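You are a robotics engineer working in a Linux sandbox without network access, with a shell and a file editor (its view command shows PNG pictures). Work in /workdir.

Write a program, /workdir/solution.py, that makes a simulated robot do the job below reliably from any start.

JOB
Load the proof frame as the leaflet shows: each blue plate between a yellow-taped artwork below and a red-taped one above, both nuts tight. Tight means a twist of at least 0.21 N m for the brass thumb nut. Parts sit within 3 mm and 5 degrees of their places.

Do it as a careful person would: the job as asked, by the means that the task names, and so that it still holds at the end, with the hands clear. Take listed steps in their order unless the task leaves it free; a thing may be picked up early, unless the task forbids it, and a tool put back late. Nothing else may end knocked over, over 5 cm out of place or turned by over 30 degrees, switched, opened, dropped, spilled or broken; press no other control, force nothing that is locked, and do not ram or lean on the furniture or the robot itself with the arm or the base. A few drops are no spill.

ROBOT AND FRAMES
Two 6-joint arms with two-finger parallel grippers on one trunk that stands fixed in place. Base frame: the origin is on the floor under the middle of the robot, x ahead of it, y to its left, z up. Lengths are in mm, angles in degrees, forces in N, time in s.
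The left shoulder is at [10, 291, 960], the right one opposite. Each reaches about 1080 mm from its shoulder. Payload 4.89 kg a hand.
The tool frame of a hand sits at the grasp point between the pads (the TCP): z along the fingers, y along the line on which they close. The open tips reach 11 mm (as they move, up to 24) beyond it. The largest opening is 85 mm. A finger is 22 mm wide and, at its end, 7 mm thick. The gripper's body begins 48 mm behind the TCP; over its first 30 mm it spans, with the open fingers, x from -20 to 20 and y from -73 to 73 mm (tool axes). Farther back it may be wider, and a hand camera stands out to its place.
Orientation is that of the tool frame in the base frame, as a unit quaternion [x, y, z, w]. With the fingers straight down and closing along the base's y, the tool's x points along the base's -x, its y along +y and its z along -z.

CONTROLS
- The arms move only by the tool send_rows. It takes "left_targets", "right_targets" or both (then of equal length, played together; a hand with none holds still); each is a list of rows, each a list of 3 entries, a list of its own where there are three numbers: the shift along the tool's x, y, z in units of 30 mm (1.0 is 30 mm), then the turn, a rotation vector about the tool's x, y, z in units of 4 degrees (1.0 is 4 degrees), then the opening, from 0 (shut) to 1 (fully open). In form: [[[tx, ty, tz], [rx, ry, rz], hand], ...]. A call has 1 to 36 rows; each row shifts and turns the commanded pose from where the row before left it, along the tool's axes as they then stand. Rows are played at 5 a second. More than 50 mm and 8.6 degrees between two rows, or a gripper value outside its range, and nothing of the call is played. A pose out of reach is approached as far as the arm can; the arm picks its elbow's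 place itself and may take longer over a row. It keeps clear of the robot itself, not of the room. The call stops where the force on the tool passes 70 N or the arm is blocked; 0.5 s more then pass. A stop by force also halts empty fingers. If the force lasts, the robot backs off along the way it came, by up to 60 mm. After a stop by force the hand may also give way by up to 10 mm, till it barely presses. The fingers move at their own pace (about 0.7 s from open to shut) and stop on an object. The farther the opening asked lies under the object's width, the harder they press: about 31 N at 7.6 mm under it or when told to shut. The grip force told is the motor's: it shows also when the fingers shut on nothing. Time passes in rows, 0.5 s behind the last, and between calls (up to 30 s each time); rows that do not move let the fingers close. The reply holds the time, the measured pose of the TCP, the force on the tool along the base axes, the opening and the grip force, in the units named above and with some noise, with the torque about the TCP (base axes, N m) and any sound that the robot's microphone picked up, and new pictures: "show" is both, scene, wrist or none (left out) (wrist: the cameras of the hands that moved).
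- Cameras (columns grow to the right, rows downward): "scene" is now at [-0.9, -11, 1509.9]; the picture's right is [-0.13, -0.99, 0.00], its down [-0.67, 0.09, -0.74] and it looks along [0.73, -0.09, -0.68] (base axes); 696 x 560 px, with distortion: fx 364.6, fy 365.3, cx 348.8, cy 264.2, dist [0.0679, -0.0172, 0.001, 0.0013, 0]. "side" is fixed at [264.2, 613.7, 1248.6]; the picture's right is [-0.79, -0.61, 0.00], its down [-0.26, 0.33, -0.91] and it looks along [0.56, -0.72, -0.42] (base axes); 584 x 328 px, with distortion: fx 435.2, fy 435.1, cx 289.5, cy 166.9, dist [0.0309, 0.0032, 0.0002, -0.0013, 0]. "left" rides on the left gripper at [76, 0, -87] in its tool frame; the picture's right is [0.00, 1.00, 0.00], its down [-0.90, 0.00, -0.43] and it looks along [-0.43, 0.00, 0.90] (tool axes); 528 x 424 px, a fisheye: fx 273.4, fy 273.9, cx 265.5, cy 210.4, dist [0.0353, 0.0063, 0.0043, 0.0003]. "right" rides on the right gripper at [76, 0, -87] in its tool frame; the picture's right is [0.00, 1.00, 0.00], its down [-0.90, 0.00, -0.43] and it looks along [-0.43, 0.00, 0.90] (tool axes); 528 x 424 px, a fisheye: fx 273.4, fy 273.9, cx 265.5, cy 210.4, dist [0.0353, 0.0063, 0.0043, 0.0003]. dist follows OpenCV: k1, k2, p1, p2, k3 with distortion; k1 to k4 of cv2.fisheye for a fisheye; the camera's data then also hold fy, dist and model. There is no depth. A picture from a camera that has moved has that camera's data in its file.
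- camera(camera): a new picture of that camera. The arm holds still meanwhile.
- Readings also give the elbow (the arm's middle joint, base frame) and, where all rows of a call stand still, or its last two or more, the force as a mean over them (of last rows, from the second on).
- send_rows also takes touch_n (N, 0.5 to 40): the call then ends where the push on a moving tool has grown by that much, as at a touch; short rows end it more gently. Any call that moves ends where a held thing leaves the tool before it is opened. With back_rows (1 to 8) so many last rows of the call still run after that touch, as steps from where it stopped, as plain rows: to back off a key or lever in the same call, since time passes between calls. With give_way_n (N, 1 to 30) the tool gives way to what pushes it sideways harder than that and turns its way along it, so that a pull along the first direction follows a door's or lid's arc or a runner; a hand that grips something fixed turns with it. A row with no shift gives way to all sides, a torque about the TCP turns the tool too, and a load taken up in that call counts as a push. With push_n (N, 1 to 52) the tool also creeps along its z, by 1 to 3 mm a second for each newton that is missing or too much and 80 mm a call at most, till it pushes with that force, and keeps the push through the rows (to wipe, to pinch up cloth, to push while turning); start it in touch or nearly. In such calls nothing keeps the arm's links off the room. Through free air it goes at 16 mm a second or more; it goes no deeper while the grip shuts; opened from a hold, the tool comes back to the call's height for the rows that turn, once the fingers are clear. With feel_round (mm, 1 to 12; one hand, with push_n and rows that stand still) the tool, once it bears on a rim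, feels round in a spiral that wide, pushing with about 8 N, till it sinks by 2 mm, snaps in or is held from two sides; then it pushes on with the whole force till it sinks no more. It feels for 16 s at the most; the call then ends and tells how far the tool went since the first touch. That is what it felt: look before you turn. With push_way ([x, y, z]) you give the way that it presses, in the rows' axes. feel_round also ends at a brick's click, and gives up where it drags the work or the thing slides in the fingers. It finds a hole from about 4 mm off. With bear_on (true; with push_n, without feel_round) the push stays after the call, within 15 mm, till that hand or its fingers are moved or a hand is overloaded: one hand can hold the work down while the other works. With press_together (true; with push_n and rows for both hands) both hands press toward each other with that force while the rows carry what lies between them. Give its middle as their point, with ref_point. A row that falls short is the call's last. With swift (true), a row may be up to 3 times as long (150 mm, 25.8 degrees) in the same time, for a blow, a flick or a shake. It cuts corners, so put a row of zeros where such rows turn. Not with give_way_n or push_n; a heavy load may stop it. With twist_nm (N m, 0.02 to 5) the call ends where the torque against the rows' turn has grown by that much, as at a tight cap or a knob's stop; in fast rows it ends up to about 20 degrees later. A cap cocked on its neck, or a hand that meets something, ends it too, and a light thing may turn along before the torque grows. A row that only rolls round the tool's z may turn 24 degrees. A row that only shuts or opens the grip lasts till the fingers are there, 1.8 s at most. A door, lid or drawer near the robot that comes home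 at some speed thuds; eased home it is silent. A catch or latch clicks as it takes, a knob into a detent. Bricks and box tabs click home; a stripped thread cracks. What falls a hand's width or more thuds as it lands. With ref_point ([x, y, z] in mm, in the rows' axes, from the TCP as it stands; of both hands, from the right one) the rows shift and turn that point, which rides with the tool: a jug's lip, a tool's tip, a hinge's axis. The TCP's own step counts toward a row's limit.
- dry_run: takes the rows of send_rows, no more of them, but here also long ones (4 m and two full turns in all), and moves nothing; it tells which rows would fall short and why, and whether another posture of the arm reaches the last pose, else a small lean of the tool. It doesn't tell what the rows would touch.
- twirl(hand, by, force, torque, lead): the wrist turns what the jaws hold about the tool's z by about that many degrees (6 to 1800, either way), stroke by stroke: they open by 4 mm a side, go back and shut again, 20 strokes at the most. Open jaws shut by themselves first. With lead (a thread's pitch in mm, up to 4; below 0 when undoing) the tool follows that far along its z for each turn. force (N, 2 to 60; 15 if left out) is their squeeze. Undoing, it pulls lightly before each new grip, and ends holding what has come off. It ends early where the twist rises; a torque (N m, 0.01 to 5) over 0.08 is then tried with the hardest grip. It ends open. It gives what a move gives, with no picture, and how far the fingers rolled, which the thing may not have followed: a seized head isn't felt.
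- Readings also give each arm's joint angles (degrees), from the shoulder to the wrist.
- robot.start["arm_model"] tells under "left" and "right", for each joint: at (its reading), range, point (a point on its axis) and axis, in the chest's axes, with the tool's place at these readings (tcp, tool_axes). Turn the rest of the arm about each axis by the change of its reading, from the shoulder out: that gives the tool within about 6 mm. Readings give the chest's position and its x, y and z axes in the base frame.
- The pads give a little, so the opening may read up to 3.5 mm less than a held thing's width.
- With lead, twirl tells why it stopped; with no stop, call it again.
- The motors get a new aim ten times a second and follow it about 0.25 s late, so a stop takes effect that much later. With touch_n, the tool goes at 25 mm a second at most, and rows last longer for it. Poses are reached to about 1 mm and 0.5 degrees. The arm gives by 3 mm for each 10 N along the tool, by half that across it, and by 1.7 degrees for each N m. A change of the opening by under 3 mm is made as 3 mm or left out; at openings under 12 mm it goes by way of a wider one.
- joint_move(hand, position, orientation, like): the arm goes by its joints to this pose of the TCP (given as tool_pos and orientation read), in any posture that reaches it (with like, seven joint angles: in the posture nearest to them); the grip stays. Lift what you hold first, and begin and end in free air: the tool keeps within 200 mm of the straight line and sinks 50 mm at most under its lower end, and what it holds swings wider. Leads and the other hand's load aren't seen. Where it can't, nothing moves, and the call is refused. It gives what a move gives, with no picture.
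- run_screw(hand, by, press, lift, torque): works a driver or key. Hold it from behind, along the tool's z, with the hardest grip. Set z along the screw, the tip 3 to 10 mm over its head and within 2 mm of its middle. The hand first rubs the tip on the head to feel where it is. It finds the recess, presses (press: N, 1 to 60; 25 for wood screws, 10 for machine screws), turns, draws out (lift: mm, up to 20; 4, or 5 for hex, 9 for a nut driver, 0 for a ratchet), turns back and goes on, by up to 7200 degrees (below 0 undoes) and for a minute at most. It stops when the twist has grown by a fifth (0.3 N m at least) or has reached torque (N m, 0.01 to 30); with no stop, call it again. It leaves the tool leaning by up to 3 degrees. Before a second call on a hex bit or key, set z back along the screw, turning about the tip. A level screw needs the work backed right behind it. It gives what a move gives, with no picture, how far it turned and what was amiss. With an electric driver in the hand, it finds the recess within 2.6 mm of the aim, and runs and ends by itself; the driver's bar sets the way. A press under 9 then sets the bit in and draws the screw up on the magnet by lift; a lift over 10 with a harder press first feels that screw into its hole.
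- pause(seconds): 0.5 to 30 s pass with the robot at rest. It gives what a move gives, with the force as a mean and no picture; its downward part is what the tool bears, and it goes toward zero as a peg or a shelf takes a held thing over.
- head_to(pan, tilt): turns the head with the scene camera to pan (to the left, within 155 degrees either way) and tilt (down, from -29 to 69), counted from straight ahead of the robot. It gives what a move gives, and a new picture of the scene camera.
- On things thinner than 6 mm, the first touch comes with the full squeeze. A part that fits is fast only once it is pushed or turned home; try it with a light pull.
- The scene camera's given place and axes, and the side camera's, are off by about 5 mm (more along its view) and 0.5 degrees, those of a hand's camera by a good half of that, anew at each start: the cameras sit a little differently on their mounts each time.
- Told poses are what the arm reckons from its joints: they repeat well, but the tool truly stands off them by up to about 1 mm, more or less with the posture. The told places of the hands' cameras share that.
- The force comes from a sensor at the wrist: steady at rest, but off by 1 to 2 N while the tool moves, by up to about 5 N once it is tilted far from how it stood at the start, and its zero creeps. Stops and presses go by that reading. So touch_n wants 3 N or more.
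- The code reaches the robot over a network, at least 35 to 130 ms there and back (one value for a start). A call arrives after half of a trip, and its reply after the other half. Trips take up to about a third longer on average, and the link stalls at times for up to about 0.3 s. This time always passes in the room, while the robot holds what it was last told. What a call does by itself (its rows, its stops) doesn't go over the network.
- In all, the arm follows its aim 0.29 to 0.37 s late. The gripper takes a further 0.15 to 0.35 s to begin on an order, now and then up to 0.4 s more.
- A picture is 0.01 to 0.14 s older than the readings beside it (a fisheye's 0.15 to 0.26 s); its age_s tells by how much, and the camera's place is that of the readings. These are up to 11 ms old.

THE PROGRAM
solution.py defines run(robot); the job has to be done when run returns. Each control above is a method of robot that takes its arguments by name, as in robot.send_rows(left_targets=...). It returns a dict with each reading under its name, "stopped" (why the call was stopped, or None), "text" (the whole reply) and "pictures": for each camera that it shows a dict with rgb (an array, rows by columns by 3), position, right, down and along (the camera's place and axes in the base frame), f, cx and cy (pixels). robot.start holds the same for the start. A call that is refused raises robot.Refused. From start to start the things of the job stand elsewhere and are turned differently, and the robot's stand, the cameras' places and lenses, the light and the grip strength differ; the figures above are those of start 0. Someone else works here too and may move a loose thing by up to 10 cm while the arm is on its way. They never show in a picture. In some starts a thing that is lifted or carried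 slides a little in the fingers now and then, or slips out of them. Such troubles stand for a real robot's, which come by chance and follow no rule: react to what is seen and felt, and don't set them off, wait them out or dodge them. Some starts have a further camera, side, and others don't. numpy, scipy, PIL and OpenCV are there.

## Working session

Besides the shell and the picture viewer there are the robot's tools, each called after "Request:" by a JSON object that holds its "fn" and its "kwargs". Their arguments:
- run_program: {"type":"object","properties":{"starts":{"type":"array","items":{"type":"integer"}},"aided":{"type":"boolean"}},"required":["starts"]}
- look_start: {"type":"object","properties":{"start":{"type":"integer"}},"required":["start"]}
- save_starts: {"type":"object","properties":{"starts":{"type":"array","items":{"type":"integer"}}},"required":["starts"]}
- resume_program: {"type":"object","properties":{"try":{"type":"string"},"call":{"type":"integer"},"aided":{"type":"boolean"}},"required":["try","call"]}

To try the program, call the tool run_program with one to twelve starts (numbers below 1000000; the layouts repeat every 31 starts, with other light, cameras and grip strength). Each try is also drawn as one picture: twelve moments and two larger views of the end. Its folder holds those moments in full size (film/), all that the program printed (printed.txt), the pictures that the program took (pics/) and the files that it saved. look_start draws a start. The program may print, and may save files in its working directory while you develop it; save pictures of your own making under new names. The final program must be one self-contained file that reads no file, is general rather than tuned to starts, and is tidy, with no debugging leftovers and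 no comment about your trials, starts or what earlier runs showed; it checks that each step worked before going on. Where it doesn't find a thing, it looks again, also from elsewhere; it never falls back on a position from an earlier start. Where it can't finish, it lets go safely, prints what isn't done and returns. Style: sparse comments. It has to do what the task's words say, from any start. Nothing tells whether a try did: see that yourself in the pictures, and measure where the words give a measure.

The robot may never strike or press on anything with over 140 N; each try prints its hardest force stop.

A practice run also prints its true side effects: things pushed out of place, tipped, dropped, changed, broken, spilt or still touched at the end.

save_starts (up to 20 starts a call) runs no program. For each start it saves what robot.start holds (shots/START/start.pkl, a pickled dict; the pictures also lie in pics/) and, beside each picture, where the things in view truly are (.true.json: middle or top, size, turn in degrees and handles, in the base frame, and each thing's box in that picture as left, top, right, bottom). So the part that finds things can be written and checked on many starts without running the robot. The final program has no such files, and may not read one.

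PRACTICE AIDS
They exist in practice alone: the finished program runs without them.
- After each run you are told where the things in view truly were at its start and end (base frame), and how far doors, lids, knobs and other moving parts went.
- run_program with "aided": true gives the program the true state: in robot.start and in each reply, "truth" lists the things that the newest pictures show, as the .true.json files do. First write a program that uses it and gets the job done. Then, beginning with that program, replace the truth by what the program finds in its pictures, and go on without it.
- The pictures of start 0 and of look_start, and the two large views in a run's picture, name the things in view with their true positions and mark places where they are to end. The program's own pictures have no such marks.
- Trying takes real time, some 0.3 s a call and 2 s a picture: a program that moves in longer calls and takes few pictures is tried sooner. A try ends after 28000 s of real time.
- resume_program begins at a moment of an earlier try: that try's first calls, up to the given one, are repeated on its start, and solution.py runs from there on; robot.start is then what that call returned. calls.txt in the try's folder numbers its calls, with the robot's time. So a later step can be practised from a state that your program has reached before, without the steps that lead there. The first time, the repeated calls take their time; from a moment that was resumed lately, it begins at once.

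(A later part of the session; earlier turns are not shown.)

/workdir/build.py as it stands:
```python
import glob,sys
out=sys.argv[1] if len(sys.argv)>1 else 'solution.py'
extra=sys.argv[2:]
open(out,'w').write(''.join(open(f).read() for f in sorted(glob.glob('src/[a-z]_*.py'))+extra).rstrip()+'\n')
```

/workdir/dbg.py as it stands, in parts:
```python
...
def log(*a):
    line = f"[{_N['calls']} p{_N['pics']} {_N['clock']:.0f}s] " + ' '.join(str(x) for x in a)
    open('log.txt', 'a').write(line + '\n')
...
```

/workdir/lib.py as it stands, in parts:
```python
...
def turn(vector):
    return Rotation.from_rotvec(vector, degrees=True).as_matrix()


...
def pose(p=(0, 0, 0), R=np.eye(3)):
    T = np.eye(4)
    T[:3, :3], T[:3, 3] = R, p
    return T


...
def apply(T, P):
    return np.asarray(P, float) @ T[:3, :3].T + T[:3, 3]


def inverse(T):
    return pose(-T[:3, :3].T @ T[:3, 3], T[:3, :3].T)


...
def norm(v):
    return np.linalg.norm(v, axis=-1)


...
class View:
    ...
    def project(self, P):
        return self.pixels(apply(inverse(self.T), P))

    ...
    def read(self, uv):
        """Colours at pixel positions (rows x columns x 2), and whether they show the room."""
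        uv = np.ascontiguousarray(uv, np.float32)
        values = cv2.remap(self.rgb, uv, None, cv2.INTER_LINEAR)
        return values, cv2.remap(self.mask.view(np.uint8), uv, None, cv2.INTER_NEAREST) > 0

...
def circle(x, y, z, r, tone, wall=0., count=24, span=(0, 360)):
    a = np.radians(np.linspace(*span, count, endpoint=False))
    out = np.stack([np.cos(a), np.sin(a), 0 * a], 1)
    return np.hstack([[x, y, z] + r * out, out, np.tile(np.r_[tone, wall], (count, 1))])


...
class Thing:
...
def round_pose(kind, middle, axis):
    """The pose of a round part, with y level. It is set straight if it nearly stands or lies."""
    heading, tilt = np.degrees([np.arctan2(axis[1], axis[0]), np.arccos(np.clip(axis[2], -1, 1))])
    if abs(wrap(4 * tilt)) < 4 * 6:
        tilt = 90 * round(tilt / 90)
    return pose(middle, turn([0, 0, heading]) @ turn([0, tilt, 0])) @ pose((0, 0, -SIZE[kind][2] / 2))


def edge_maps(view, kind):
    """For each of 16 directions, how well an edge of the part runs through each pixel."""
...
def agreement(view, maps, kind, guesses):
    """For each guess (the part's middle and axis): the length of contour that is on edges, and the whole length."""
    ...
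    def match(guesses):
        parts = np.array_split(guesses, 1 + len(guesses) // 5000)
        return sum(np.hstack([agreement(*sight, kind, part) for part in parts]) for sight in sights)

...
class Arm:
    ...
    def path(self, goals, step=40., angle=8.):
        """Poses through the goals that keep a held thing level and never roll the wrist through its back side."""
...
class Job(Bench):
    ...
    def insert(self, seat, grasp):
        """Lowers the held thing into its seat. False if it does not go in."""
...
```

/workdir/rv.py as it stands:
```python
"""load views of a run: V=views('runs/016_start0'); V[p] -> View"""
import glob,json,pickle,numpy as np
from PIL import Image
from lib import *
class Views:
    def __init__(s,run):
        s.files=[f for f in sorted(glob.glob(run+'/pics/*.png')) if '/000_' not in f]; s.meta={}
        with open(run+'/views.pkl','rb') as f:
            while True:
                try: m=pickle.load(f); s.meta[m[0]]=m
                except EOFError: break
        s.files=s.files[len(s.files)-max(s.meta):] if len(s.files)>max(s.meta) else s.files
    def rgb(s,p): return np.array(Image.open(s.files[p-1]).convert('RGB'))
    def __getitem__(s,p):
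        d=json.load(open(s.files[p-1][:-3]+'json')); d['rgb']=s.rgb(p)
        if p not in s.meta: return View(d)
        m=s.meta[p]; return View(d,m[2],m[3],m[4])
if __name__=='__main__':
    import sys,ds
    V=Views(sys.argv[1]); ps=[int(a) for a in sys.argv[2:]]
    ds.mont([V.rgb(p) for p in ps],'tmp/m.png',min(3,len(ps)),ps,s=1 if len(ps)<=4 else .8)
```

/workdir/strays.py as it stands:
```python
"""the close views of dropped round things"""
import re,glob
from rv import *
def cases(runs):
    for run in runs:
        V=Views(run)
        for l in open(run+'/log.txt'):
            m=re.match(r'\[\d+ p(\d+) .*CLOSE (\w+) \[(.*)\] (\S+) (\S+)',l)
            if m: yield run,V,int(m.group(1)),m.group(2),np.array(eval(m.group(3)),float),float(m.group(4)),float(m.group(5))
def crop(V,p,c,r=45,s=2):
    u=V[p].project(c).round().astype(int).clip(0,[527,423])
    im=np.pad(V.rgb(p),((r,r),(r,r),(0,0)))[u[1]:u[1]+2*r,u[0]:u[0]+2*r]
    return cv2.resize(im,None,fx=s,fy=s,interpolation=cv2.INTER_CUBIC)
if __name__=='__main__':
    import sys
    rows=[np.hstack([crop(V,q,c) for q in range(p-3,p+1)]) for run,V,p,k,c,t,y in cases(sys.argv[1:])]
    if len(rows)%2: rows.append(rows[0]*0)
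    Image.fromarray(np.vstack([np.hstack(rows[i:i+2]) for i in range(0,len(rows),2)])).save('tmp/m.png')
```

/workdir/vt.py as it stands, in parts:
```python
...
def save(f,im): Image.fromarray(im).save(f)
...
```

Request:
{"fn": "run_program", "kwargs": {"starts": [1,8,10,11]}}

```text
start 1: the program ran to its end; ended at 855 s after 424 calls; force stops 0; side effects: none; picture: runs/033_start1/film.png
truly, at the start (base frame, mm): proof frame base middle [811.0, -115.0, 771.0], turned 88.0 degrees; yellow-taped lower artwork middle [672.0, 204.0, 755.0], turned -87.0 degrees; red-taped upper artwork middle [905.0, 185.0, 755.0], turned -90.0 degrees; small blue test plate middle [813.0, 206.0, 754.0], turned -90.0 degrees; register pin middle [700.0, 27.0, 757.0], turned -90.0 degrees; register pin middle [700.0, -18.0, 757.0], turned -90.0 degrees; yellow-taped lower artwork middle [894.0, -501.0, 755.0], turned -85.0 degrees; red-taped upper artwork middle [805.0, -485.0, 755.0], turned -90.0 degrees; small blue test plate middle [725.0, -466.0, 754.0], turned -92.0 degrees; register pin middle [700.0, -63.0, 757.0], turned -90.0 degrees; register pin middle [700.0, -108.0, 757.0], turned -90.0 degrees; orange light meter middle [649.0, -81.0, 750.0], turned -91.0 degrees; clear pressure lid middle [940.0, -150.0, 758.0], turned -90.0 degrees; brass thumb nut middle [674.0, -280.0, 747.0], turned -61.0 degrees; brass thumb nut middle [708.0, -357.0, 747.0], turned -88.0 degrees
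truly, at the end (base frame, mm): proof frame base middle [811.0, -115.0, 771.0], turned 88.0 degrees; yellow-taped lower artwork middle [672.0, 204.0, 755.0], turned -87.0 degrees; red-taped upper artwork middle [905.0, 185.0, 755.0], turned -90.0 degrees; small blue test plate middle [813.0, 206.0, 754.0], turned -90.0 degrees; register pin middle [726.0, 66.0, 757.0], turned 134.0 degrees; register pin middle [796.0, -80.0, 770.0], turned -63.0 degrees; yellow-taped lower artwork middle [894.0, -501.0, 755.0], turned -85.0 degrees; red-taped upper artwork middle [805.0, -485.0, 755.0], turned -90.0 degrees; small blue test plate middle [725.0, -466.0, 754.0], turned -92.0 degrees; register pin middle [794.0, -148.0, 770.0], turned -47.0 degrees; register pin middle [789.0, -270.0, 770.0], turned -77.0 degrees; orange light meter middle [811.0, -115.0, 763.0], turned -3.0 degrees; clear pressure lid middle [940.0, -150.0, 758.0], turned -90.0 degrees; brass thumb nut middle [674.0, -280.0, 747.0], turned -61.0 degrees; brass thumb nut middle [708.0, -357.0, 747.0], turned -88.0 degrees; red mesh tin middle [755.0, 690.0, 749.0], turned -90.0 degrees
Trying again: dropped
Trying again: dropped
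Trying again: dropped
Stopped: a register pin would not go into its seat
Not done: 1 x register pin, 2 x thumb nut

start 8: the program ran to its end; ended at 1202 s after 597 calls; force stops 0; side effects: none; picture: runs/033_start8/film.png
truly, at the start (base frame, mm): proof frame base middle [820.0, -142.0, 771.0], turned -92.0 degrees; yellow-taped lower artwork middle [695.0, 204.0, 755.0], turned -94.0 degrees; red-taped upper artwork middle [1017.0, 163.0, 741.0], turned -95.0 degrees; small blue test plate middle [829.0, 151.0, 754.0], turned -90.0 degrees; register pin middle [700.0, 27.0, 757.0], turned -90.0 degrees; register pin middle [700.0, -18.0, 757.0], turned -90.0 degrees; yellow-taped lower artwork middle [929.0, -501.0, 755.0], turned -87.0 degrees; red-taped upper artwork middle [813.0, -464.0, 755.0], turned -88.0 degrees; small blue test plate middle [696.0, -465.0, 754.0], turned -91.0 degrees; register pin middle [700.0, -63.0, 757.0], turned -90.0 degrees; register pin middle [700.0, -108.0, 757.0], turned -90.0 degrees; orange light meter middle [700.0, 72.0, 750.0], turned -20.0 degrees; clear pressure lid middle [940.0, -150.0, 758.0], turned -90.0 degrees; brass thumb nut middle [681.0, -168.0, 747.0], turned 124.0 degrees; brass thumb nut middle [713.0, -360.0, 747.0], turned -24.0 degrees
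truly, at the end (base frame, mm): proof frame base middle [820.0, -142.0, 771.0], turned -92.0 degrees; yellow-taped lower artwork middle [695.0, 204.0, 755.0], turned -94.0 degrees; red-taped upper artwork middle [1017.0, 163.0, 741.0], turned -95.0 degrees; small blue test plate middle [829.0, 151.0, 754.0], turned -90.0 degrees; register pin middle [840.0, 14.0, 770.0], turned 163.0 degrees; register pin middle [837.0, -108.0, 770.0], turned 147.0 degrees; yellow-taped lower artwork middle [929.0, -501.0, 755.0], turned -87.0 degrees; red-taped upper artwork middle [813.0, -464.0, 755.0], turned -88.0 degrees; small blue test plate middle [696.0, -465.0, 754.0], turned -91.0 degrees; register pin middle [835.0, -176.0, 770.0], turned -137.0 degrees; register pin middle [831.0, -298.0, 770.0], turned 115.0 degrees; orange light meter middle [819.0, -142.0, 763.0], turned 41.0 degrees; clear pressure lid middle [940.0, -150.0, 758.0], turned -90.0 degrees; brass thumb nut middle [825.0, 40.0, 799.0], turned 102.0 degrees; brass thumb nut middle [814.0, -324.0, 799.0], turned 58.0 degrees; red mesh tin middle [755.0, 690.0, 749.0], turned -90.0 degrees
Trying again: the grip missed the light meter
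Trying again: dropped
Trying again: dropped
Trying again: dropped
Trying again: dropped
Trying again: dropped
The frame is loaded and both nuts are tight.

start 10: the program ran to its end; ended at 980 s after 496 calls; force stops 0; side effects: none; picture: runs/033_start10/film.png
truly, at the start (base frame, mm): proof frame base middle [826.0, -182.0, 771.0], turned -86.0 degrees; yellow-taped lower artwork middle [688.0, 167.0, 755.0], turned -88.0 degrees; red-taped upper artwork middle [922.0, 163.0, 755.0], turned -89.0 degrees; small blue test plate middle [783.0, 169.0, 754.0], turned -95.0 degrees; register pin middle [700.0, 27.0, 757.0], turned -90.0 degrees; register pin middle [700.0, -18.0, 757.0], turned -90.0 degrees; yellow-taped lower artwork middle [934.0, -501.0, 755.0], turned -89.0 degrees; red-taped upper artwork middle [805.0, -485.0, 755.0], turned -90.0 degrees; small blue test plate middle [675.0, -503.0, 754.0], turned -93.0 degrees; register pin middle [700.0, -63.0, 757.0], turned -90.0 degrees; register pin middle [700.0, -108.0, 757.0], turned -90.0 degrees; orange light meter middle [658.0, -129.0, 750.0], turned -145.0 degrees; clear pressure lid middle [940.0, -150.0, 758.0], turned -90.0 degrees; brass thumb nut middle [719.0, -202.0, 747.0], turned 141.0 degrees; brass thumb nut middle [704.0, -271.0, 747.0], turned 60.0 degrees
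truly, at the end (base frame, mm): proof frame base middle [826.0, -182.0, 771.0], turned -86.0 degrees; yellow-taped lower artwork middle [688.0, 167.0, 755.0], turned -88.0 degrees; red-taped upper artwork middle [922.0, 163.0, 755.0], turned -89.0 degrees; small blue test plate middle [783.0, 169.0, 754.0], turned -95.0 degrees; register pin middle [832.0, -25.0, 770.0], turned 34.0 degrees; register pin middle [840.0, -147.0, 770.0], turned -41.0 degrees; yellow-taped lower artwork middle [934.0, -501.0, 755.0], turned -89.0 degrees; red-taped upper artwork middle [805.0, -485.0, 755.0], turned -90.0 degrees; small blue test plate middle [675.0, -503.0, 754.0], turned -93.0 degrees; register pin middle [845.0, -215.0, 770.0], turned -101.0 degrees; register pin middle [853.0, -337.0, 770.0], turned -85.0 degrees; orange light meter middle [827.0, -182.0, 763.0], turned 128.0 degrees; clear pressure lid middle [940.0, -150.0, 758.0], turned -90.0 degrees; brass thumb nut middle [814.0, -1.0, 799.0], turned 137.0 degrees; brass thumb nut middle [839.0, -364.0, 799.0], turned 124.0 degrees; red mesh tin middle [755.0, 690.0, 749.0], turned -90.0 degrees
Trying again: something is in the way at the light meter
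Trying again: dropped
Trying again: dropped
Trying again: dropped
Trying again: dropped
Trying again: dropped
The frame is loaded and both nuts are tight.

start 11: the program ran to its end; ended at 1047 s after 550 calls; force stops 0; side effects: none; picture: runs/033_start11/film.png
truly, at the start (base frame, mm): proof frame base middle [821.0, -279.0, 771.0], turned -94.0 degrees; yellow-taped lower artwork middle [745.0, 67.0, 755.0], turned -88.0 degrees; red-taped upper artwork middle [991.0, 59.0, 741.0], turned -92.0 degrees; small blue test plate middle [820.0, 70.0, 754.0], turned -88.0 degrees; register pin middle [700.0, -73.0, 757.0], turned -90.0 degrees; register pin middle [700.0, -118.0, 757.0], turned -90.0 degrees; yellow-taped lower artwork middle [976.0, -563.0, 741.0], turned -90.0 degrees; red-taped upper artwork middle [860.0, -600.0, 755.0], turned -91.0 degrees; small blue test plate middle [673.0, -561.0, 754.0], turned -101.0 degrees; register pin middle [700.0, -163.0, 757.0], turned -90.0 degrees; register pin middle [700.0, -208.0, 757.0], turned -90.0 degrees; orange light meter middle [647.0, -332.0, 750.0], turned -5.0 degrees; clear pressure lid middle [940.0, -250.0, 758.0], turned -90.0 degrees; brass thumb nut middle [712.0, -330.0, 747.0], turned -94.0 degrees; brass thumb nut middle [668.0, -412.0, 747.0], turned 158.0 degrees
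truly, at the end (base frame, mm): proof frame base middle [821.0, -279.0, 771.0], turned -94.0 degrees; yellow-taped lower artwork middle [745.0, 67.0, 755.0], turned -88.0 degrees; red-taped upper artwork middle [991.0, 59.0, 741.0], turned -92.0 degrees; small blue test plate middle [820.0, 70.0, 754.0], turned -88.0 degrees; register pin middle [739.0, 36.0, 744.0], turned 89.0 degrees; register pin middle [840.0, -246.0, 770.0], turned -49.0 degrees; yellow-taped lower artwork middle [976.0, -563.0, 741.0], turned -90.0 degrees; red-taped upper artwork middle [860.0, -600.0, 755.0], turned -91.0 degrees; small blue test plate middle [673.0, -561.0, 754.0], turned -101.0 degrees; register pin middle [834.0, -314.0, 770.0], turned -94.0 degrees; register pin middle [826.0, -436.0, 770.0], turned -64.0 degrees; orange light meter middle [821.0, -279.0, 763.0], turned 80.0 degrees; clear pressure lid middle [940.0, -250.0, 758.0], turned -90.0 degrees; brass thumb nut middle [712.0, -330.0, 747.0], turned -94.0 degrees; brass thumb nut middle [668.0, -412.0, 747.0], turned 158.0 degrees; red mesh tin middle [755.0, 590.0, 749.0], turned -90.0 degrees
Trying again: the grip missed the light meter
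Trying again: dropped
Trying again: dropped
Trying again: the register pin is not where it was
Trying again: the grip missed the register pin
Trying again: the grip missed the register pin
Trying again: the grip missed the register pin
Trying again: the grip missed the register pin
Trying again: the grip missed the register pin
Trying again: the grip missed the register pin
Stopped: a register pin would not go into its seat
Not done: 1 x register pin, 2 x thumb nut
```

```bash
cd /workdir && for k in 1 11; do echo "#### $k"; grep -v -e "  base " -e "refit" -e " find " runs/033_start$k/log.txt | awk '/INJECTED/{f=1} f' | cut -c1-210 | sed 's/  */ /g' | awk -v k=$k 'k==1 && NR>=1' | tail -n 75; done
```

```text
#### 1
[198 p53 411s] == bring pin
[198 p53 411s] plan pin [699.2 -16.8 738.7] y90.2 t0.0 -> right c2 [699.2 -16.8 781.7] y0 l[-0. -0.] o25 hold[ 0. 0. 43.] goal [795.4 -79.5 751.7] y-47.0 t0.0 end [795.4 -79.5 794.7] y-47 l[-0. -0.]
[200 p54 413s] plan pin [699.3 -17.4 738.7] y90.2 t0.0 -> right c2 [699.3 -17.4 781.7] y0 l[-0. -0.] o25 hold[ 0. 0. 43.] goal [795.4 -79.5 751.7] y-47.0 t0.0 end [795.4 -79.5 794.7] y-47 l[-0. -0.]
[207 p55 424s] took pin op 8.0 hold [-0.4 0. 42.9]
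[210 p55 429s] INJECTED DROP pin [745.6 -79. 829.3]
[210 p55 429s] TROUBLE dropped
[210 p55 429s] RECOVER
[214 p56 434s] == bring pin
[214 p56 434s] SWEEP ('pin',)
[216 p57 438s] count_pins 1
[233 p65 470s] likeliest pin [([745.0, -84.0, 744.0], [0.6, -0.8, 0.0]), ([760.0, -94.0, 744.0], [-1.0, -0.2, 0.0]), ([703.0, -114.0, 769.0], [0.0, 0.0, 1.0]), ([970.0, -106.0, 755.0], [-0.4, -0.7, 0.6])]
[245 p68 493s] locate pin [735.5 -68.6 742.7] y-56.1 t90.0 0.22
[245 p68 493s] look_round pin True [745. -82.7 742.7] axis [ 5.6 -8.3 0. ]
[245 p68 493s] plan pin [735.5 -68.6 742.7] y-56.1 t90.0 -> right c41 [737.8 -71.9 763.2] y124 l[-0. -0.] o25 hold[20.5 0. 4. ] goal [ 737.2 -132. 742.7] y16.1 t90.0 end [ 734.4 -134.8 763.2] y45 l[-0. -0
[257 p71 509s] locate pin [735.1 -68.5 742.7] y-55.1 t90.0 0.24
[257 p71 509s] look_round pin True [744.8 -82.4 742.7] axis [ 5.7 -8.2 0. ]
[257 p71 509s] plan pin [735.1 -68.5 742.7] y-55.1 t90.0 -> right c41 [737.3 -71.8 763.2] y125 l[-0. -0.] o25 hold[20.5 -0. 4. ] goal [ 737.2 -132. 742.7] y16.1 t90.0 end [ 734.4 -134.8 763.2] y45 l[-0. -0
[262 p71 524s] send_rows {'touch_n': 3} [737.8, -71.7, 763.8] F [-0.2, 0.9, -0.4] op 24.8 stopped in row 5 (right hand): the force on the tool changed by as much as was asked; the commanded pose now l 
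[267 p72 534s] point 46.68603171414415 28.803421290070105 18
[267 p72 534s] took pin op 7.6 hold [22. -0. 4.4]
[267 p72 534s] SET ASIDE
[269 p72 544s] send_rows {'touch_n': 4} [734.1, -134.9, 765.0] F [-0.3, 0.3, -0.1] op 7.6 stopped in row 20 (right hand): the force on the tool changed by as much as was asked; the commanded pose now 
[271 p72 548s] == bring pin
[271 p72 548s] plan pin [ 737.1 -131.8 742.7] y16.1 t90.0 -> right c78 [ 714.1 -154.9 764.2] y45 l[-28.3 -28.3] o25 hold[21.5 0. 32.6] goal [725.2 -84. 738.7] y-45.0 t0.0 end [740.4 -99.2 771.3] y-45 l[ 35
[283 p75 564s] locate pin [ 736.3 -131.7 742.7] y-134.7 t90.0 0.22
[283 p75 564s] look_round pin True [ 724.4 -143.8 742.7] axis [-7. -7.1 0. ]
[283 p75 564s] plan pin [ 736.3 -131.7 742.7] y-134.7 t90.0 -> right c72 [ 712.1 -156.2 763.4] y-135 l[-31.7 -32. ] o25 hold[-20.7 0. 34.4] goal [ 725.2 -144. 738.7] y0.0 t0.0 end [ 704.5 -144. 773.1]
[288 p75 580s] send_rows {'touch_n': 3} [712.3, -156.3, 764.3] F [-1.2, -0.3, 0.2] op 25.2 stopped in row 6 (right hand): the force on the tool changed by as much as was asked; the commanded pose now l 
[293 p76 589s] point 23.679078897128708 18.14022402656502 12
[293 p76 589s] took pin op 7.6 hold [-22.1 0. 34.3]
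[293 p76 589s] SET ASIDE
[295 p76 602s] send_rows {'touch_n': 4} [702.6, -144.2, 774.1] F [-0.6, 0.1, -0.1] op 7.6 stopped in row 20 (right hand): the force on the tool changed by as much as was asked; the commanded pose now 
[297 p76 605s] == bring pin
[297 p76 605s] plan pin [ 724.7 -144.5 738.7] y0.0 t0.0 -> right c2 [ 724.7 -144.5 781.7] y0 l[-0. -0.] o25 hold[ 0. 0. 43.] goal [795.4 -79.5 751.7] y-47.0 t0.0 end [795.4 -79.5 794.7] y-47 l[-0. -0.]
[309 p79 620s] locate pin [ 724.2 -144. 738.7] y0.0 t0.0 0.13
[309 p79 620s] look_round pin True [ 724.2 -144. 755.7] axis [ 0. 0. 10.]
[309 p79 620s] plan pin [ 724.2 -144. 738.7] y0.0 t0.0 -> right c2 [ 724.2 -144. 781.7] y0 l[-0. -0.] o25 hold[ 0. 0. 43.] goal [795.4 -79.5 751.7] y-47.0 t0.0 end [795.4 -79.5 794.7] y-47 l[-0. -0.]
[317 p80 632s] took pin op 7.6 hold [ 0.3 0. 42.9]
[322 p81 641s] send_rows {'touch_n': 4.5} [795.9, -79.8, 809.6] F [-0.1, 0.1, -1.2] op 7.6 stopped in row 11 (right hand): the force on the tool changed by as much as was asked; the commanded pose now 
[323 p81 647s] send_rows {'push_n': 9, 'feel_round': 3.5} [795.0, -80.4, 794.6] F [0.2, 1.1, -1.2] op 7.6 stopped in row 6 (right hand): it sank and bears again, or is held from two sides; the commanded pos
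[323 p81 647s] insert True err [ 0.4 -0. 0. ] [ 1.3 -0.3 -0. ]
[326 p82 651s] lies_right pin True [-0.3 0.1 0. ]
[326 p82 651s] == bring pin
[326 p82 651s] plan pin [699.3 27.9 738.7] y90.2 t0.0 -> right c15 [700.8 27.9 785.2] y0 l[ 4. -0.] o25 hold[ 1.5 0. 46.5] goal [799.9 42.5 751.7] y-91.9 t0.0 end [799.8 41. 798.2] y-92 l[-0.1 -4. ]
[328 p83 656s] plan pin [699.2 27.8 738.7] y90.3 t0.0 -> right c15 [700.7 27.8 785.2] y0 l[ 4. -0.] o25 hold[ 1.5 0. 46.5] goal [799.9 42.5 751.7] y-91.9 t0.0 end [799.8 41. 798.2] y-92 l[-0.1 -4. ]
[335 p84 668s] took pin op 8.0 hold [ 1.8 0. 46.9]
[338 p84 674s] INJECTED DROP pin [781.8 40.4 832.3]
[338 p84 674s] TROUBLE dropped
[338 p84 674s] RECOVER
[342 p85 678s] == bring pin
[342 p85 678s] SWEEP ('pin',)
[344 p86 682s] count_pins 0
[361 p94 714s] likeliest pin [([723.0, -9.0, 744.0], [1.0, -0.2, 0.0]), ([703.0, -114.0, 769.0], [0.0, 0.0, 1.0]), ([708.0, -16.0, 756.0], [-1.0, -0.2, 0.0]), ([648.0, -81.0, 757.0], [0.0, 0.0, 1.0])]
[372 p97 733s] locate pin [706.4 -7.8 755.5] y173.4 t110.3 0.07
[372 p97 733s] look_round pin True [722.2 -9.7 749.6] axis [ 9.3 -1.1 -3.5]
[372 p97 733s] plan pin [706.4 -7.8 755.5] y173.4 t110.3 -> left c27 [737.6 -11.4 768.1] y-7 l[-0. -0.] o25 hold[-22.8 0. 25.1] goal [725.6 49.1 743.6] y90.0 t90.0 end [725.6 74.2 766.4] y90 l[ -0. -20.
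[384 p100 751s] locate pin [705.2 -6.8 755.6] y172.2 t110.6 0.07
[384 p100 751s] look_round pin True [721. -9. 749.6] axis [ 9.3 -1.3 -3.5]
[384 p100 751s] plan pin [705.2 -6.8 755.6] y172.2 t110.6 -> left c27 [736.3 -11.1 768.1] y-8 l[-0. -0.] o25 hold[-22.8 0. 25. ] goal [725.6 49.1 743.6] y90.0 t90.0 end [725.6 74.1 766.4] y90 l[ -0. -20
[392 p101 768s] point 0.1175943080262174 11.244391198081757 29
[392 p101 768s] took pin op 7.6 hold [-22.3 0. 25. ]
[392 p101 768s] SET ASIDE
[394 p101 782s] send_rows {'touch_n': 4} [725.4, 73.6, 767.0] F [-0.3, -0.5, 3.4] op 7.6 stopped in row 20 (left hand): the force on the tool changed by as much as was asked; the commanded pose now l 
[396 p101 786s] == bring pin
[396 p101 786s] plan pin [725.5 48.6 743.6] y90.0 t90.0 -> left c70 [725.5 83.1 764.3] y90 l[ 0. 45.] o25 hold[-20.7 0. 34.4] goal [725.6 66.1 739.6] y0.0 t0.0 end [704.9 66.1 774. ] y-0 l[-45. 0.]
[408 p104 806s] locate pin [725.7 81.5 743.6] y-90.5 t90.0 0.25
[408 p104 806s] look_round pin True [725.6 64.5 743.6] axis [ -0.1 -10. 0. ]
[408 p104 806s] plan pin [725.7 81.5 743.6] y-90.5 t90.0 -> left c76 [725.5 53.4 763.4] y-90 l[ -0.4 -50. ] o25 hold[-19.8 0. 28.2] goal [725.6 66.1 739.6] y0.0 t0.0 end [705.8 66.1 767.8] y-0 l[-40. 
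[413 p104 823s] send_rows {'touch_n': 3} [725.8, 53.0, 763.6] F [-1.5, -0.9, 4.2] op 24.8 stopped in row 6 (left hand): the force on the tool changed by as much as was asked; the commanded pose now li 
[418 p105 833s] point 28.71891514800613 17.458904887486856 12
[418 p105 833s] took pin op 7.6 hold [-20.2 0. 28.7]
[418 p105 833s] SET ASIDE
[420 p105 847s] send_rows {'touch_n': 4} [705.5, 66.3, 769.0] F [-2.0, 0.4, 0.8] op 7.6 stopped in row 20 (left hand): the force on the tool changed by as much as was asked; the commanded pose now l 
[422 p105 850s] TROUBLE a register pin would not go into its seat
[424 p105 855s] end 972 cpu 147
#### 11
```

```bash
cd /workdir && cat > lg.sh <<'E'
#!/bin/bash
# lg.sh run from to [pattern]: compact log
awk -v a=$2 -v b=$3 '{c=substr($1,2)+0} c>=a && c<=b' runs/$1/log.txt | grep -E "${4:-.}" | grep -v "  base True" | sed -E 's/ +/ /g; s/ [0-9]+s\]/]/; s/stopped in row ([0-9]+) \([a-z ]+\): /r\1 /; s/the force on the tool changed by as much as was asked.*/touch/; s/; the commanded.*//; s/send_rows //; s/-0\.([] ])/0\1/g; s/\.0([] ,])/\1/g; s/([0-9])\.([] ])/\1\2/g' | cut -c1-${W:-175}
E
chmod +x lg.sh; ./lg.sh 033_start11 150 420 "INJ|likel|look_round|point|TROUBLE|took|touch|count"; grep -h point runs/033*/log.txt | cut -c1-70
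```

```text
[150 p45] took pin op 8 hold [ 0.3 0 43.6]
[154 p46] {'touch_n': 4.5} [835.3, -314.1, 797.4] F [0.5, -0.4, 1.8] op 8 r16 touch
[166 p49] took pin op 8 hold [ 0.1 0 43 ]
[171 p50] {'touch_n': 4.5} [839.9, -245.8, 811.3] F [-0.3, -1, 1.1] op 8 r11 touch
[184 p53] took pin op 8 hold [ 1.6 0 46.2]
[187 p53] INJECTED DROP pin [ 850 -125.2 839.8]
[187 p53] TROUBLE dropped
[193 p55] count_pins 0
[210 p63] likeliest pin [([708, -74, 769], [0, 0, 1]), ([703, -216, 769], [0, 0, 1]), ([703, -126, 769], [0, 0, 1]), ([703, -216, 750], [-0.6, -0.7, -0.4])]
[222 p66] look_round pin True [699.1 -72.4 769.9] axis [ 0 0 10]
[234 p69] look_round pin False [699.1 -72.4 769.9] axis [ 0 0 10]
[234 p69] TROUBLE the register pin is not where it was
[239 p71] count_pins 0
[256 p79] likeliest pin [([708, -74, 769], [0, 0, 1]), ([703, -216, 769], [0, 0, 1]), ([708, -161, 769], [0, 0, 1]), ([703, -126, 769], [0, 0, 1])]
[268 p82] look_round pin True [698.9 -72.7 769.9] axis [ 0 0 10]
[280 p85] look_round pin True [699.2 -72.4 769.9] axis [ 0 0 10]
[285 p85] TROUBLE the grip missed the register pin
[291 p87] count_pins 0
[308 p95] likeliest pin [([708, -74, 769], [0, 0, 1]), ([703, -216, 769], [0, 0, 1]), ([708, -116, 769], [0, 0, 1]), ([703, -216, 750], [-0.6, -0.7, -0.4])]
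[320 p98] look_round pin True [699 -72.8 769.9] axis [ 0 0 10]
[332 p101] look_round pin True [699.1 -71.6 769.9] axis [ 0 0 10]
[337 p101] TROUBLE the grip missed the register pin
[343 p103] count_pins 0
[360 p111] likeliest pin [([708, -71, 769], [0, 0, 1]), ([708, -209, 769], [0, 0, 1]), ([708, -209, 750], [0, -0.9, -0.4]), ([703, -126, 769], [0, 0, 1])]
[372 p114] look_round pin True [698.8 -72.4 769.9] axis [ 0 0 10]
[384 p117] look_round pin True [699.1 -72.2 769.9] axis [ 0 0 10]
[389 p117] TROUBLE the grip missed the register pin
[395 p119] count_pins 0
[412 p127] likeliest pin [([708, -74, 769], [0, 0, 1]), ([708, -206, 769], [0, 0, 1]), ([703, -126, 769], [0, 0, 1]), ([706, -214, 750], [-0.2, -0.9, -0.4])]
[123 p39 256s]   point 34.91607444085354 18.90153135181256 16
[149 p43 321s]   point 28.1121036944649 21.479083509515917 14
[267 p72 534s]   point 46.68603171414415 28.803421290070105 18
[293 p76 589s]   point 23.679078897128708 18.14022402656502 12
[392 p101 768s]   point 0.1175943080262174 11.244391198081757 29
[418 p105 833s]   point 28.71891514800613 17.458904887486856 12
[166 p49 350s]   point 10.95845215875881 7.4101631045806355 14
[194 p53 409s]   point 2.587226234058518 4.041627168610456 9
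[309 p82 619s]   point 3.2367432252256503 10.40110767984767 19
[335 p86 682s]   point 41.7513190419524 24.26175557598085 14
[135 p41 298s]   point 8.462544403467115 10.196690454145372 1
[253 p70 534s]   point 1.761199768531517 1.1658658645299291 16
[279 p74 593s]   point 27.6416083045827 17.564512684858226 16
[377 p99 775s]   point 9.380113193979062 0.500513214927714 26
[403 p103 838s]   point 25.42150556728628 23.741066149912687 18
```

```bash
cd /workdir && python build.py lib.py && cat > tmp/t8.py <<'E'
import sys; sys.path.insert(0,'.')
from strays import *
ims=[]
for run in sorted(glob.glob('runs/033*')):
    V=Views(run)
    for l in open(run+'/log.txt'):
        m=re.match(r'\[\d+ p(\d+) .* point (\S+) (\S+)',l)
        if m:
            p=int(m.group(1)); T=V.meta[p][2]@inverse(V.meta[p][6]); v=V[p]; c=apply(T,(0,0,17)); r=56
            im=crop(V,p,c,r,2).copy(); u0=v.project(c).round().astype(int).clip(0,[527,423])
            for z,col in ((0,(255,0,0)),(34,(0,255,0))):
                u=(v.project(apply(T,(0,0,z)))-u0+r+.5)*2; cv2.circle(im,tuple(u.round().astype(int)),2,col,-1)
            mk=cv2.resize(np.pad(v.mask,r)[u0[1]:u0[1]+2*r,u0[0]:u0[0]+2*r].astype(np.uint8),None,fx=2,fy=2,interpolation=0)
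            im[(cv2.dilate(mk,np.ones((2,2)))>0)&(mk==0)]=(255,255,0)
            cv2.putText(im,f'{run[14:]} {float(m.group(2)):.0f}/{float(m.group(3)):.0f}',(2,14),0,.5,(255,0,255),1); ims.append(im)
while len(ims)%6: ims.append(ims[0]*0)
Image.fromarray(np.vstack([np.hstack(ims[i:i+6]) for i in range(0,len(ims),6)])).save('tmp/m.png')
E
python tmp/t8.py
```

```text
(no output)
```

View /workdir/tmp/m.png

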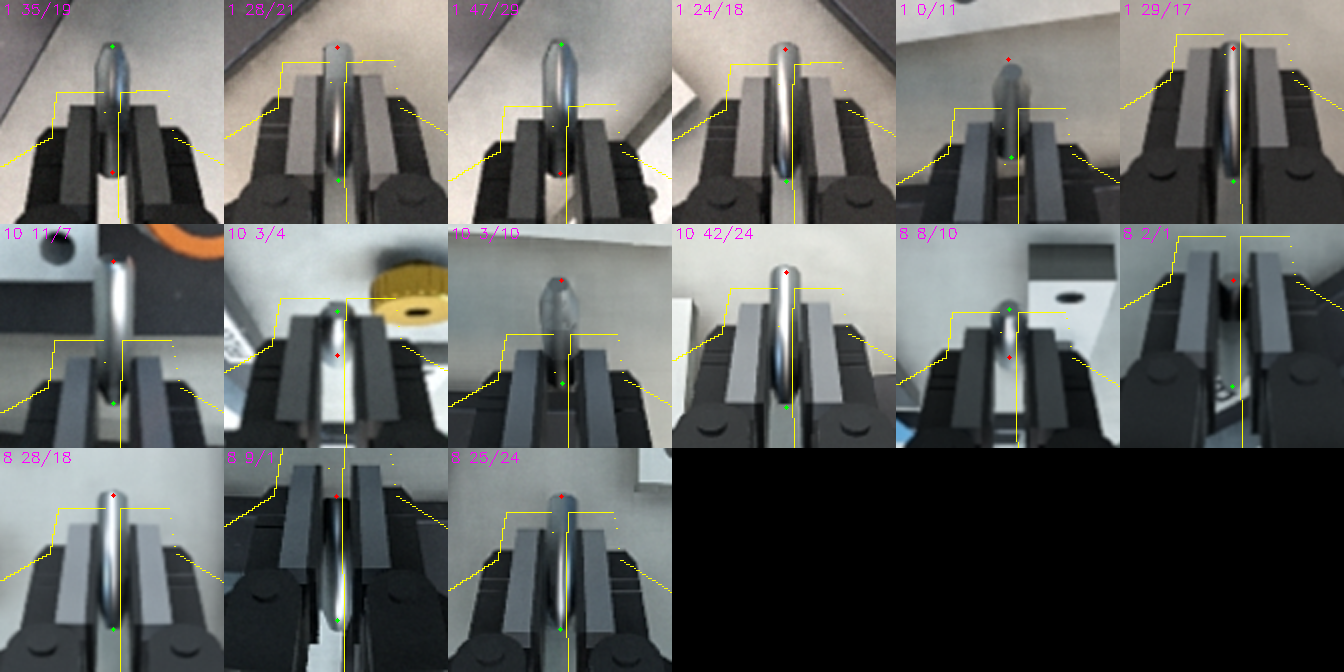

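```bash
cd /workdir && ls runs/033_start8 && cat > tmp/t9.py <<'E'
import sys; sys.path.insert(0,'.')
from strays import *
def ends(views,T):
    ways = [T @ pose((0, 0, 17 + shift), turn([0, flip, 0])) for flip in (0, 180) for shift in np.arange(-4, 4.1, .5)]
    G=np.array([(way[:3, 3], way[:3, 2]) for way in ways])
    s=[agreement(v, edge_maps(v, 'pin'), 'pin', G)[0].reshape(2,-1) for v in views]
    return [round(float(x[0].max()-x[1].max())) for x in s+[sum(s)]]
ims=[]
for run in sorted(glob.glob('runs/033*')):
    V=Views(run); L=open(run+'/log.txt').read().split('\n')
    for l in L:
        m=re.match(r'\[\d+ p(\d+) .*look_round pin True \[(.*)\] axis \[(.*)\]',l)
        if m:
            p=int(m.group(1)); c,a=(np.array(m.group(i).split(),float) for i in (2,3)); a/=norm(a)
            if a[2]>.9: continue
            T=round_pose('pin',c,a); e=ends([V[q] for q in (p-2,p-1,p)],T); v=V[p]
            S,Tt=np.meshgrid(np.arange(-24,24,.25),np.arange(-9,9,.25)); w=np.cross(a,c-v.T[:3,3]); w/=norm(w)
            im=v.read(v.project(c+S[...,None]*a+Tt[...,None]*w))[0]; im=np.clip(im/np.median(im)*140,0,255).astype(np.uint8)
            cv2.putText(im,f'{run[14:]} p{p} {e}',(0,11),0,.4,(255,0,255),1); ims.append(im)
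while len(ims)%6: ims.append(ims[0]*0)
Image.fromarray(np.vstack([np.hstack(ims[i:i+6]) for i in range(0,len(ims),6)])).save('tmp/m.png')
E
python tmp/t9.py; for k in 8 10; do ./lg.sh 033_start$k 330 700 "INJ|likel|locate nut|plan nut|TROUBLE|took nut|insert|right nut|SWEEP" | awk '/nut/{f=1} f' | uniq -s 10; done
```

```text
calls.txt
film
film.png
log.txt
pics
printed.txt
solution.py
states.pkl
views.pkl
[436 p109] plan nut [ 681.5 -167.1 740.3] y0 t0 -> left c0 [ 681.5 -167.1 767.8] y0 l[0 0] o46 hold[ 0 0 27.5] goal [825.3 40.3 792.8] y-1.8 t0 end [825.3 40.3 820.3] y-2 l[0 
[439 p110] plan nut [ 681.4 -167.9 740.3] y0 t0 -> left c0 [ 681.4 -167.9 767.8] y0 l[0 0] o46 hold[ 0 0 27.5] goal [825.3 40.3 792.8] y-1.8 t0 end [825.3 40.3 820.3] y-2 l[0 
[447 p111] took nut op 28.8 hold [-0.2 0 26.9]
[450 p111] INJECTED DROP nut [825.4 40.4 855.3]
[450 p111] TROUBLE dropped
[453 p112] SWEEP ('nut',)
[472 p119] locate nut [808 12.1 769.8] y130.1 t9.1 0.39
[472 p119] plan nut [808 12.1 769.8] y130.1 t9.1 -> left c16 [807 13.4 800.7] y25 l[0 0] o46 hold[ 0.9 0 31 ] goal [734.5 38.4 740.3] y0 t0 end [735.3 38.4 771.3] y-0 l[ 2.4 0
[480 p120] took nut op 28.1 hold [ 0.8 0 31.2]
[485 p120] plan nut [734.9 38.5 740.3] y0 t0 -> left c0 [734.9 38.5 767.8] y0 l[0 0] o46 hold[ 0 0 27.5] goal [825.3 40.3 792.8] y-1.8 t0 end [825.3 40.3 820.3] y-2 l[0 0]
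[489 p121] plan nut [734.7 38.4 740.3] y0 t0 -> left c0 [734.7 38.4 767.8] y0 l[0 0] o46 hold[ 0 0 27.5] goal [825.3 40.3 792.8] y-1.8 t0 end [825.3 40.3 820.3] y-2 l[0 0]
[497 p122] took nut op 28.1 hold [ 0.3 0 27.1]
[502 p123] insert True err [ 0.3 0 -1 ] [-0.1 0.1 0.1]
[505 p124] lies_right nut True [ 0.2 -0.9 0 ]
[505 p124] plan nut [ 713 -359.5 740.3] y0 t0 -> right c8 [ 713 -359.5 767.8] y-60 l[0 0] o46 hold[0 0 27.5] goal [ 813.8 -323.4 792.8] y-1.8 t0 end [ 813.8 -323.4 820.3] y-2 
[509 p125] plan nut [ 713.4 -360.2 740.3] y0 t0 -> right c2 [ 713.4 -360.2 767.8] y-60 l[0 0] o46 hold[0 0 27.5] goal [ 813.8 -323.4 792.8] y-1.8 t0 end [ 813.8 -323.4 820.3] 
[517 p126] took nut op 28.8 hold [ 0.2 0 27.7]
[520 p126] INJECTED DROP nut [ 763.8 -322.7 855.2]
[520 p126] TROUBLE dropped
[523 p127] plan nut [ 726 -319.9 740.3] y0 t0 -> right c0 [ 726 -319.9 767.8] y0 l[0 0] o46 hold[ 0 0 27.5] goal [ 813.8 -323.4 792.8] y-1.8 t0 end [ 813.8 -323.4 820.3] y-2 l
[538 p131] locate nut [ 725.7 -319.9 755.8] y102.9 t180 0.55
[538 p131] plan nut [ 725.7 -319.9 755.8] y102.9 t180 -> right c73 [ 713.7 -319.4 765.5] y-2 l[-35 1.3] o46 hold[12.1 0 -9.7] goal [ 709.9 -256.2 754.6] y16.1 t90 end [ 716.8 
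[548 p132] took nut op 28.8 hold [ 12.3 0 -10 ]
[552 p132] plan nut [ 709.9 -256.4 754.6] y16.1 t90 -> right c69 [ 693.3 -273 770.7] y45 l[-28.3 -28.3] o46 hold[16.1 0 23.5] goal [ 704.6 -261.5 740.3] y45 t0 end [ 716 -250.
[564 p135] locate nut [ 705.6 -253 754.6] y-136.4 t90 0.46
[564 p135] plan nut [ 705.6 -253 754.6] y-136.4 t90 -> right c69 [ 688.5 -269.2 770.7] y44 l[-29 -27.6] o46 hold[16.1 0 23.5] goal [ 704.6 -261.5 740.3] y45 t0 end [ 716 -250.
[572 p136] took nut op 28.1 hold [16.2 0 23.8]
[576 p136] plan nut [ 705 -261.6 740.3] y45 t0 -> right c0 [ 705 -261.6 767.8] y0 l[0 0] o46 hold[ 0 0 27.5] goal [ 813.8 -323.4 792.8] y-1.8 t0 end [ 813.8 -323.4 820.3] y-2 
[580 p137] plan nut [ 704.5 -262 740.3] y45 t0 -> right c0 [ 704.5 -262 767.8] y0 l[0 0] o46 hold[ 0 0 27.5] goal [ 813.8 -323.4 792.8] y-1.8 t0 end [ 813.8 -323.4 820.3] y-2 
[588 p138] took nut op 28.8 hold [-0.1 0 27.5]
[593 p139] insert True err [ 0.5 0.1 -0.7] [ 0.1 -0.1 0 ]
[596 p140] lies_right nut True [-0.1 0.1 0 ]
[368 p92] plan nut [ 720.1 -202.1 739.9] y0 t0 -> left c2 [ 720.1 -202.1 767.5] y0 l[0 0] o46 hold[ 0 0 27.5] goal [814 -0.5 792.4] y4 t0 end [814 -0.5 820 ] y4 l[0 0]
[371 p93] plan nut [ 719.4 -202.1 739.9] y0 t0 -> left c2 [ 719.4 -202.1 767.5] y0 l[0 0] o46 hold[ 0 0 27.5] goal [814 -0.5 792.4] y4 t0 end [814 -0.5 820 ] y4 l[0 0]
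[379 p94] took nut op 28.4 hold [-0.5 0 27.1]
[381 p94] INJECTED DROP nut [ 719 -202.3 842 ]
[381 p94] TROUBLE dropped
[385 p95] plan nut [ 723.4 -201.5 739.9] y0 t0 -> left c2 [ 723.4 -201.5 767.5] y0 l[0 0] o46 hold[ 0 0 27.5] goal [814 -0.5 792.4] y4 t0 end [814 -0.5 820 ] y4 l[0 0]
[388 p96] plan nut [ 723.5 -200.9 739.9] y0 t0 -> left c2 [ 723.5 -200.9 767.5] y0 l[0 0] o46 hold[ 0 0 27.5] goal [814 -0.5 792.4] y4 t0 end [814 -0.5 820 ] y4 l[0 0]
[396 p97] took nut op 28.4 hold [-0.1 0 27.1]
[401 p98] insert True err [ 0.3 0.2 -0.7] [ 0.2 -0.1 0 ]
[404 p99] lies_right nut True [-0.2 -0.7 0 ]
[404 p99] plan nut [ 704.4 -271.6 739.9] y0 t0 -> right c6 [ 704.4 -271.6 767.5] y0 l[0 0] o46 hold[ 0 0 27.5] goal [ 839.5 -363.7 792.4] y3.9 t0 end [ 839.5 -363.7 820 ] y4 l
[408 p100] plan nut [ 703.6 -271.7 740.6] y0 t0 -> right c0 [ 703.6 -271.7 768.1] y0 l[0 0] o46 hold[ 0 0 27.5] goal [ 839.5 -363.7 793.1] y3.9 t0 end [ 839.5 -363.7 820.6] y4
[416 p101] took nut op 28.8 hold [ 0.1 0 27.6]
[419 p101] INJECTED DROP nut [ 839.3 -363.9 855.6]
[419 p101] TROUBLE dropped
[422 p102] plan nut [ 762.1 -337.8 740.6] y0 t0 -> right c0 [ 762.1 -337.8 768.1] y0 l[0 0] o46 hold[ 0 0 27.5] goal [ 839.5 -363.7 793.1] y3.9 t0 end [ 839.5 -363.7 820.6] y4
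[437 p106] locate nut [ 762.1 -337.5 755.5] y-76.4 t180 0.55
[437 p106] plan nut [ 762.1 -337.5 755.5] y-76.4 t180 -> right c76 [ 752.3 -337.3 765.9] y-1 l[-40 1] o46 hold[ 9.8 0 -10.4] goal [ 717.3 -296.8 754.8] y16.1 t90 end [ 724.7 -
[447 p107] took nut op 28.1 hold [ 9.4 0 -9.8]
[451 p107] plan nut [ 717 -297.2 754.8] y16.1 t90 -> right c71 [ 701.4 -312.8 772.1] y45 l[-24.7 -24.7] o46 hold[17.2 0 22.1] goal [ 712 -302.1 740.6] y45 t0 end [ 724.2 -290 
[463 p110] locate nut [ 716.6 -297.5 755.1] y-135.5 t90 0.51
[463 p110] plan nut [ 716.6 -297.5 755.1] y-135.5 t90 -> right c71 [ 700.8 -313 772.3] y45 l[-24.9 -24.5] o46 hold[17.2 0 22.1] goal [ 712 -302.1 740.6] y45 t0 end [ 724.2 -29
[471 p111] took nut op 28.1 hold [17.1 0 22.1]
[475 p111] plan nut [ 712.3 -302.1 740.6] y45 t0 -> right c0 [ 712.3 -302.1 768.1] y0 l[0 0] o46 hold[ 0 0 27.5] goal [ 839.5 -363.7 793.1] y3.9 t0 end [ 839.5 -363.7 820.6] y
[479 p112] plan nut [ 711 -303.4 740.6] y45 t0 -> right c0 [ 711 -303.4 768.1] y0 l[0 0] o46 hold[ 0 0 27.5] goal [ 839.5 -363.7 793.1] y3.9 t0 end [ 839.5 -363.7 820.6] y4 l[
[487 p113] took nut op 28.8 hold [ 0.6 0 27.3]
[492 p114] insert True err [-0.7 -1 -0.6] [-0.2 -0.1 -0.2]
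[495 p115] lies_right nut True [ 0 -0.4 0 ]
```

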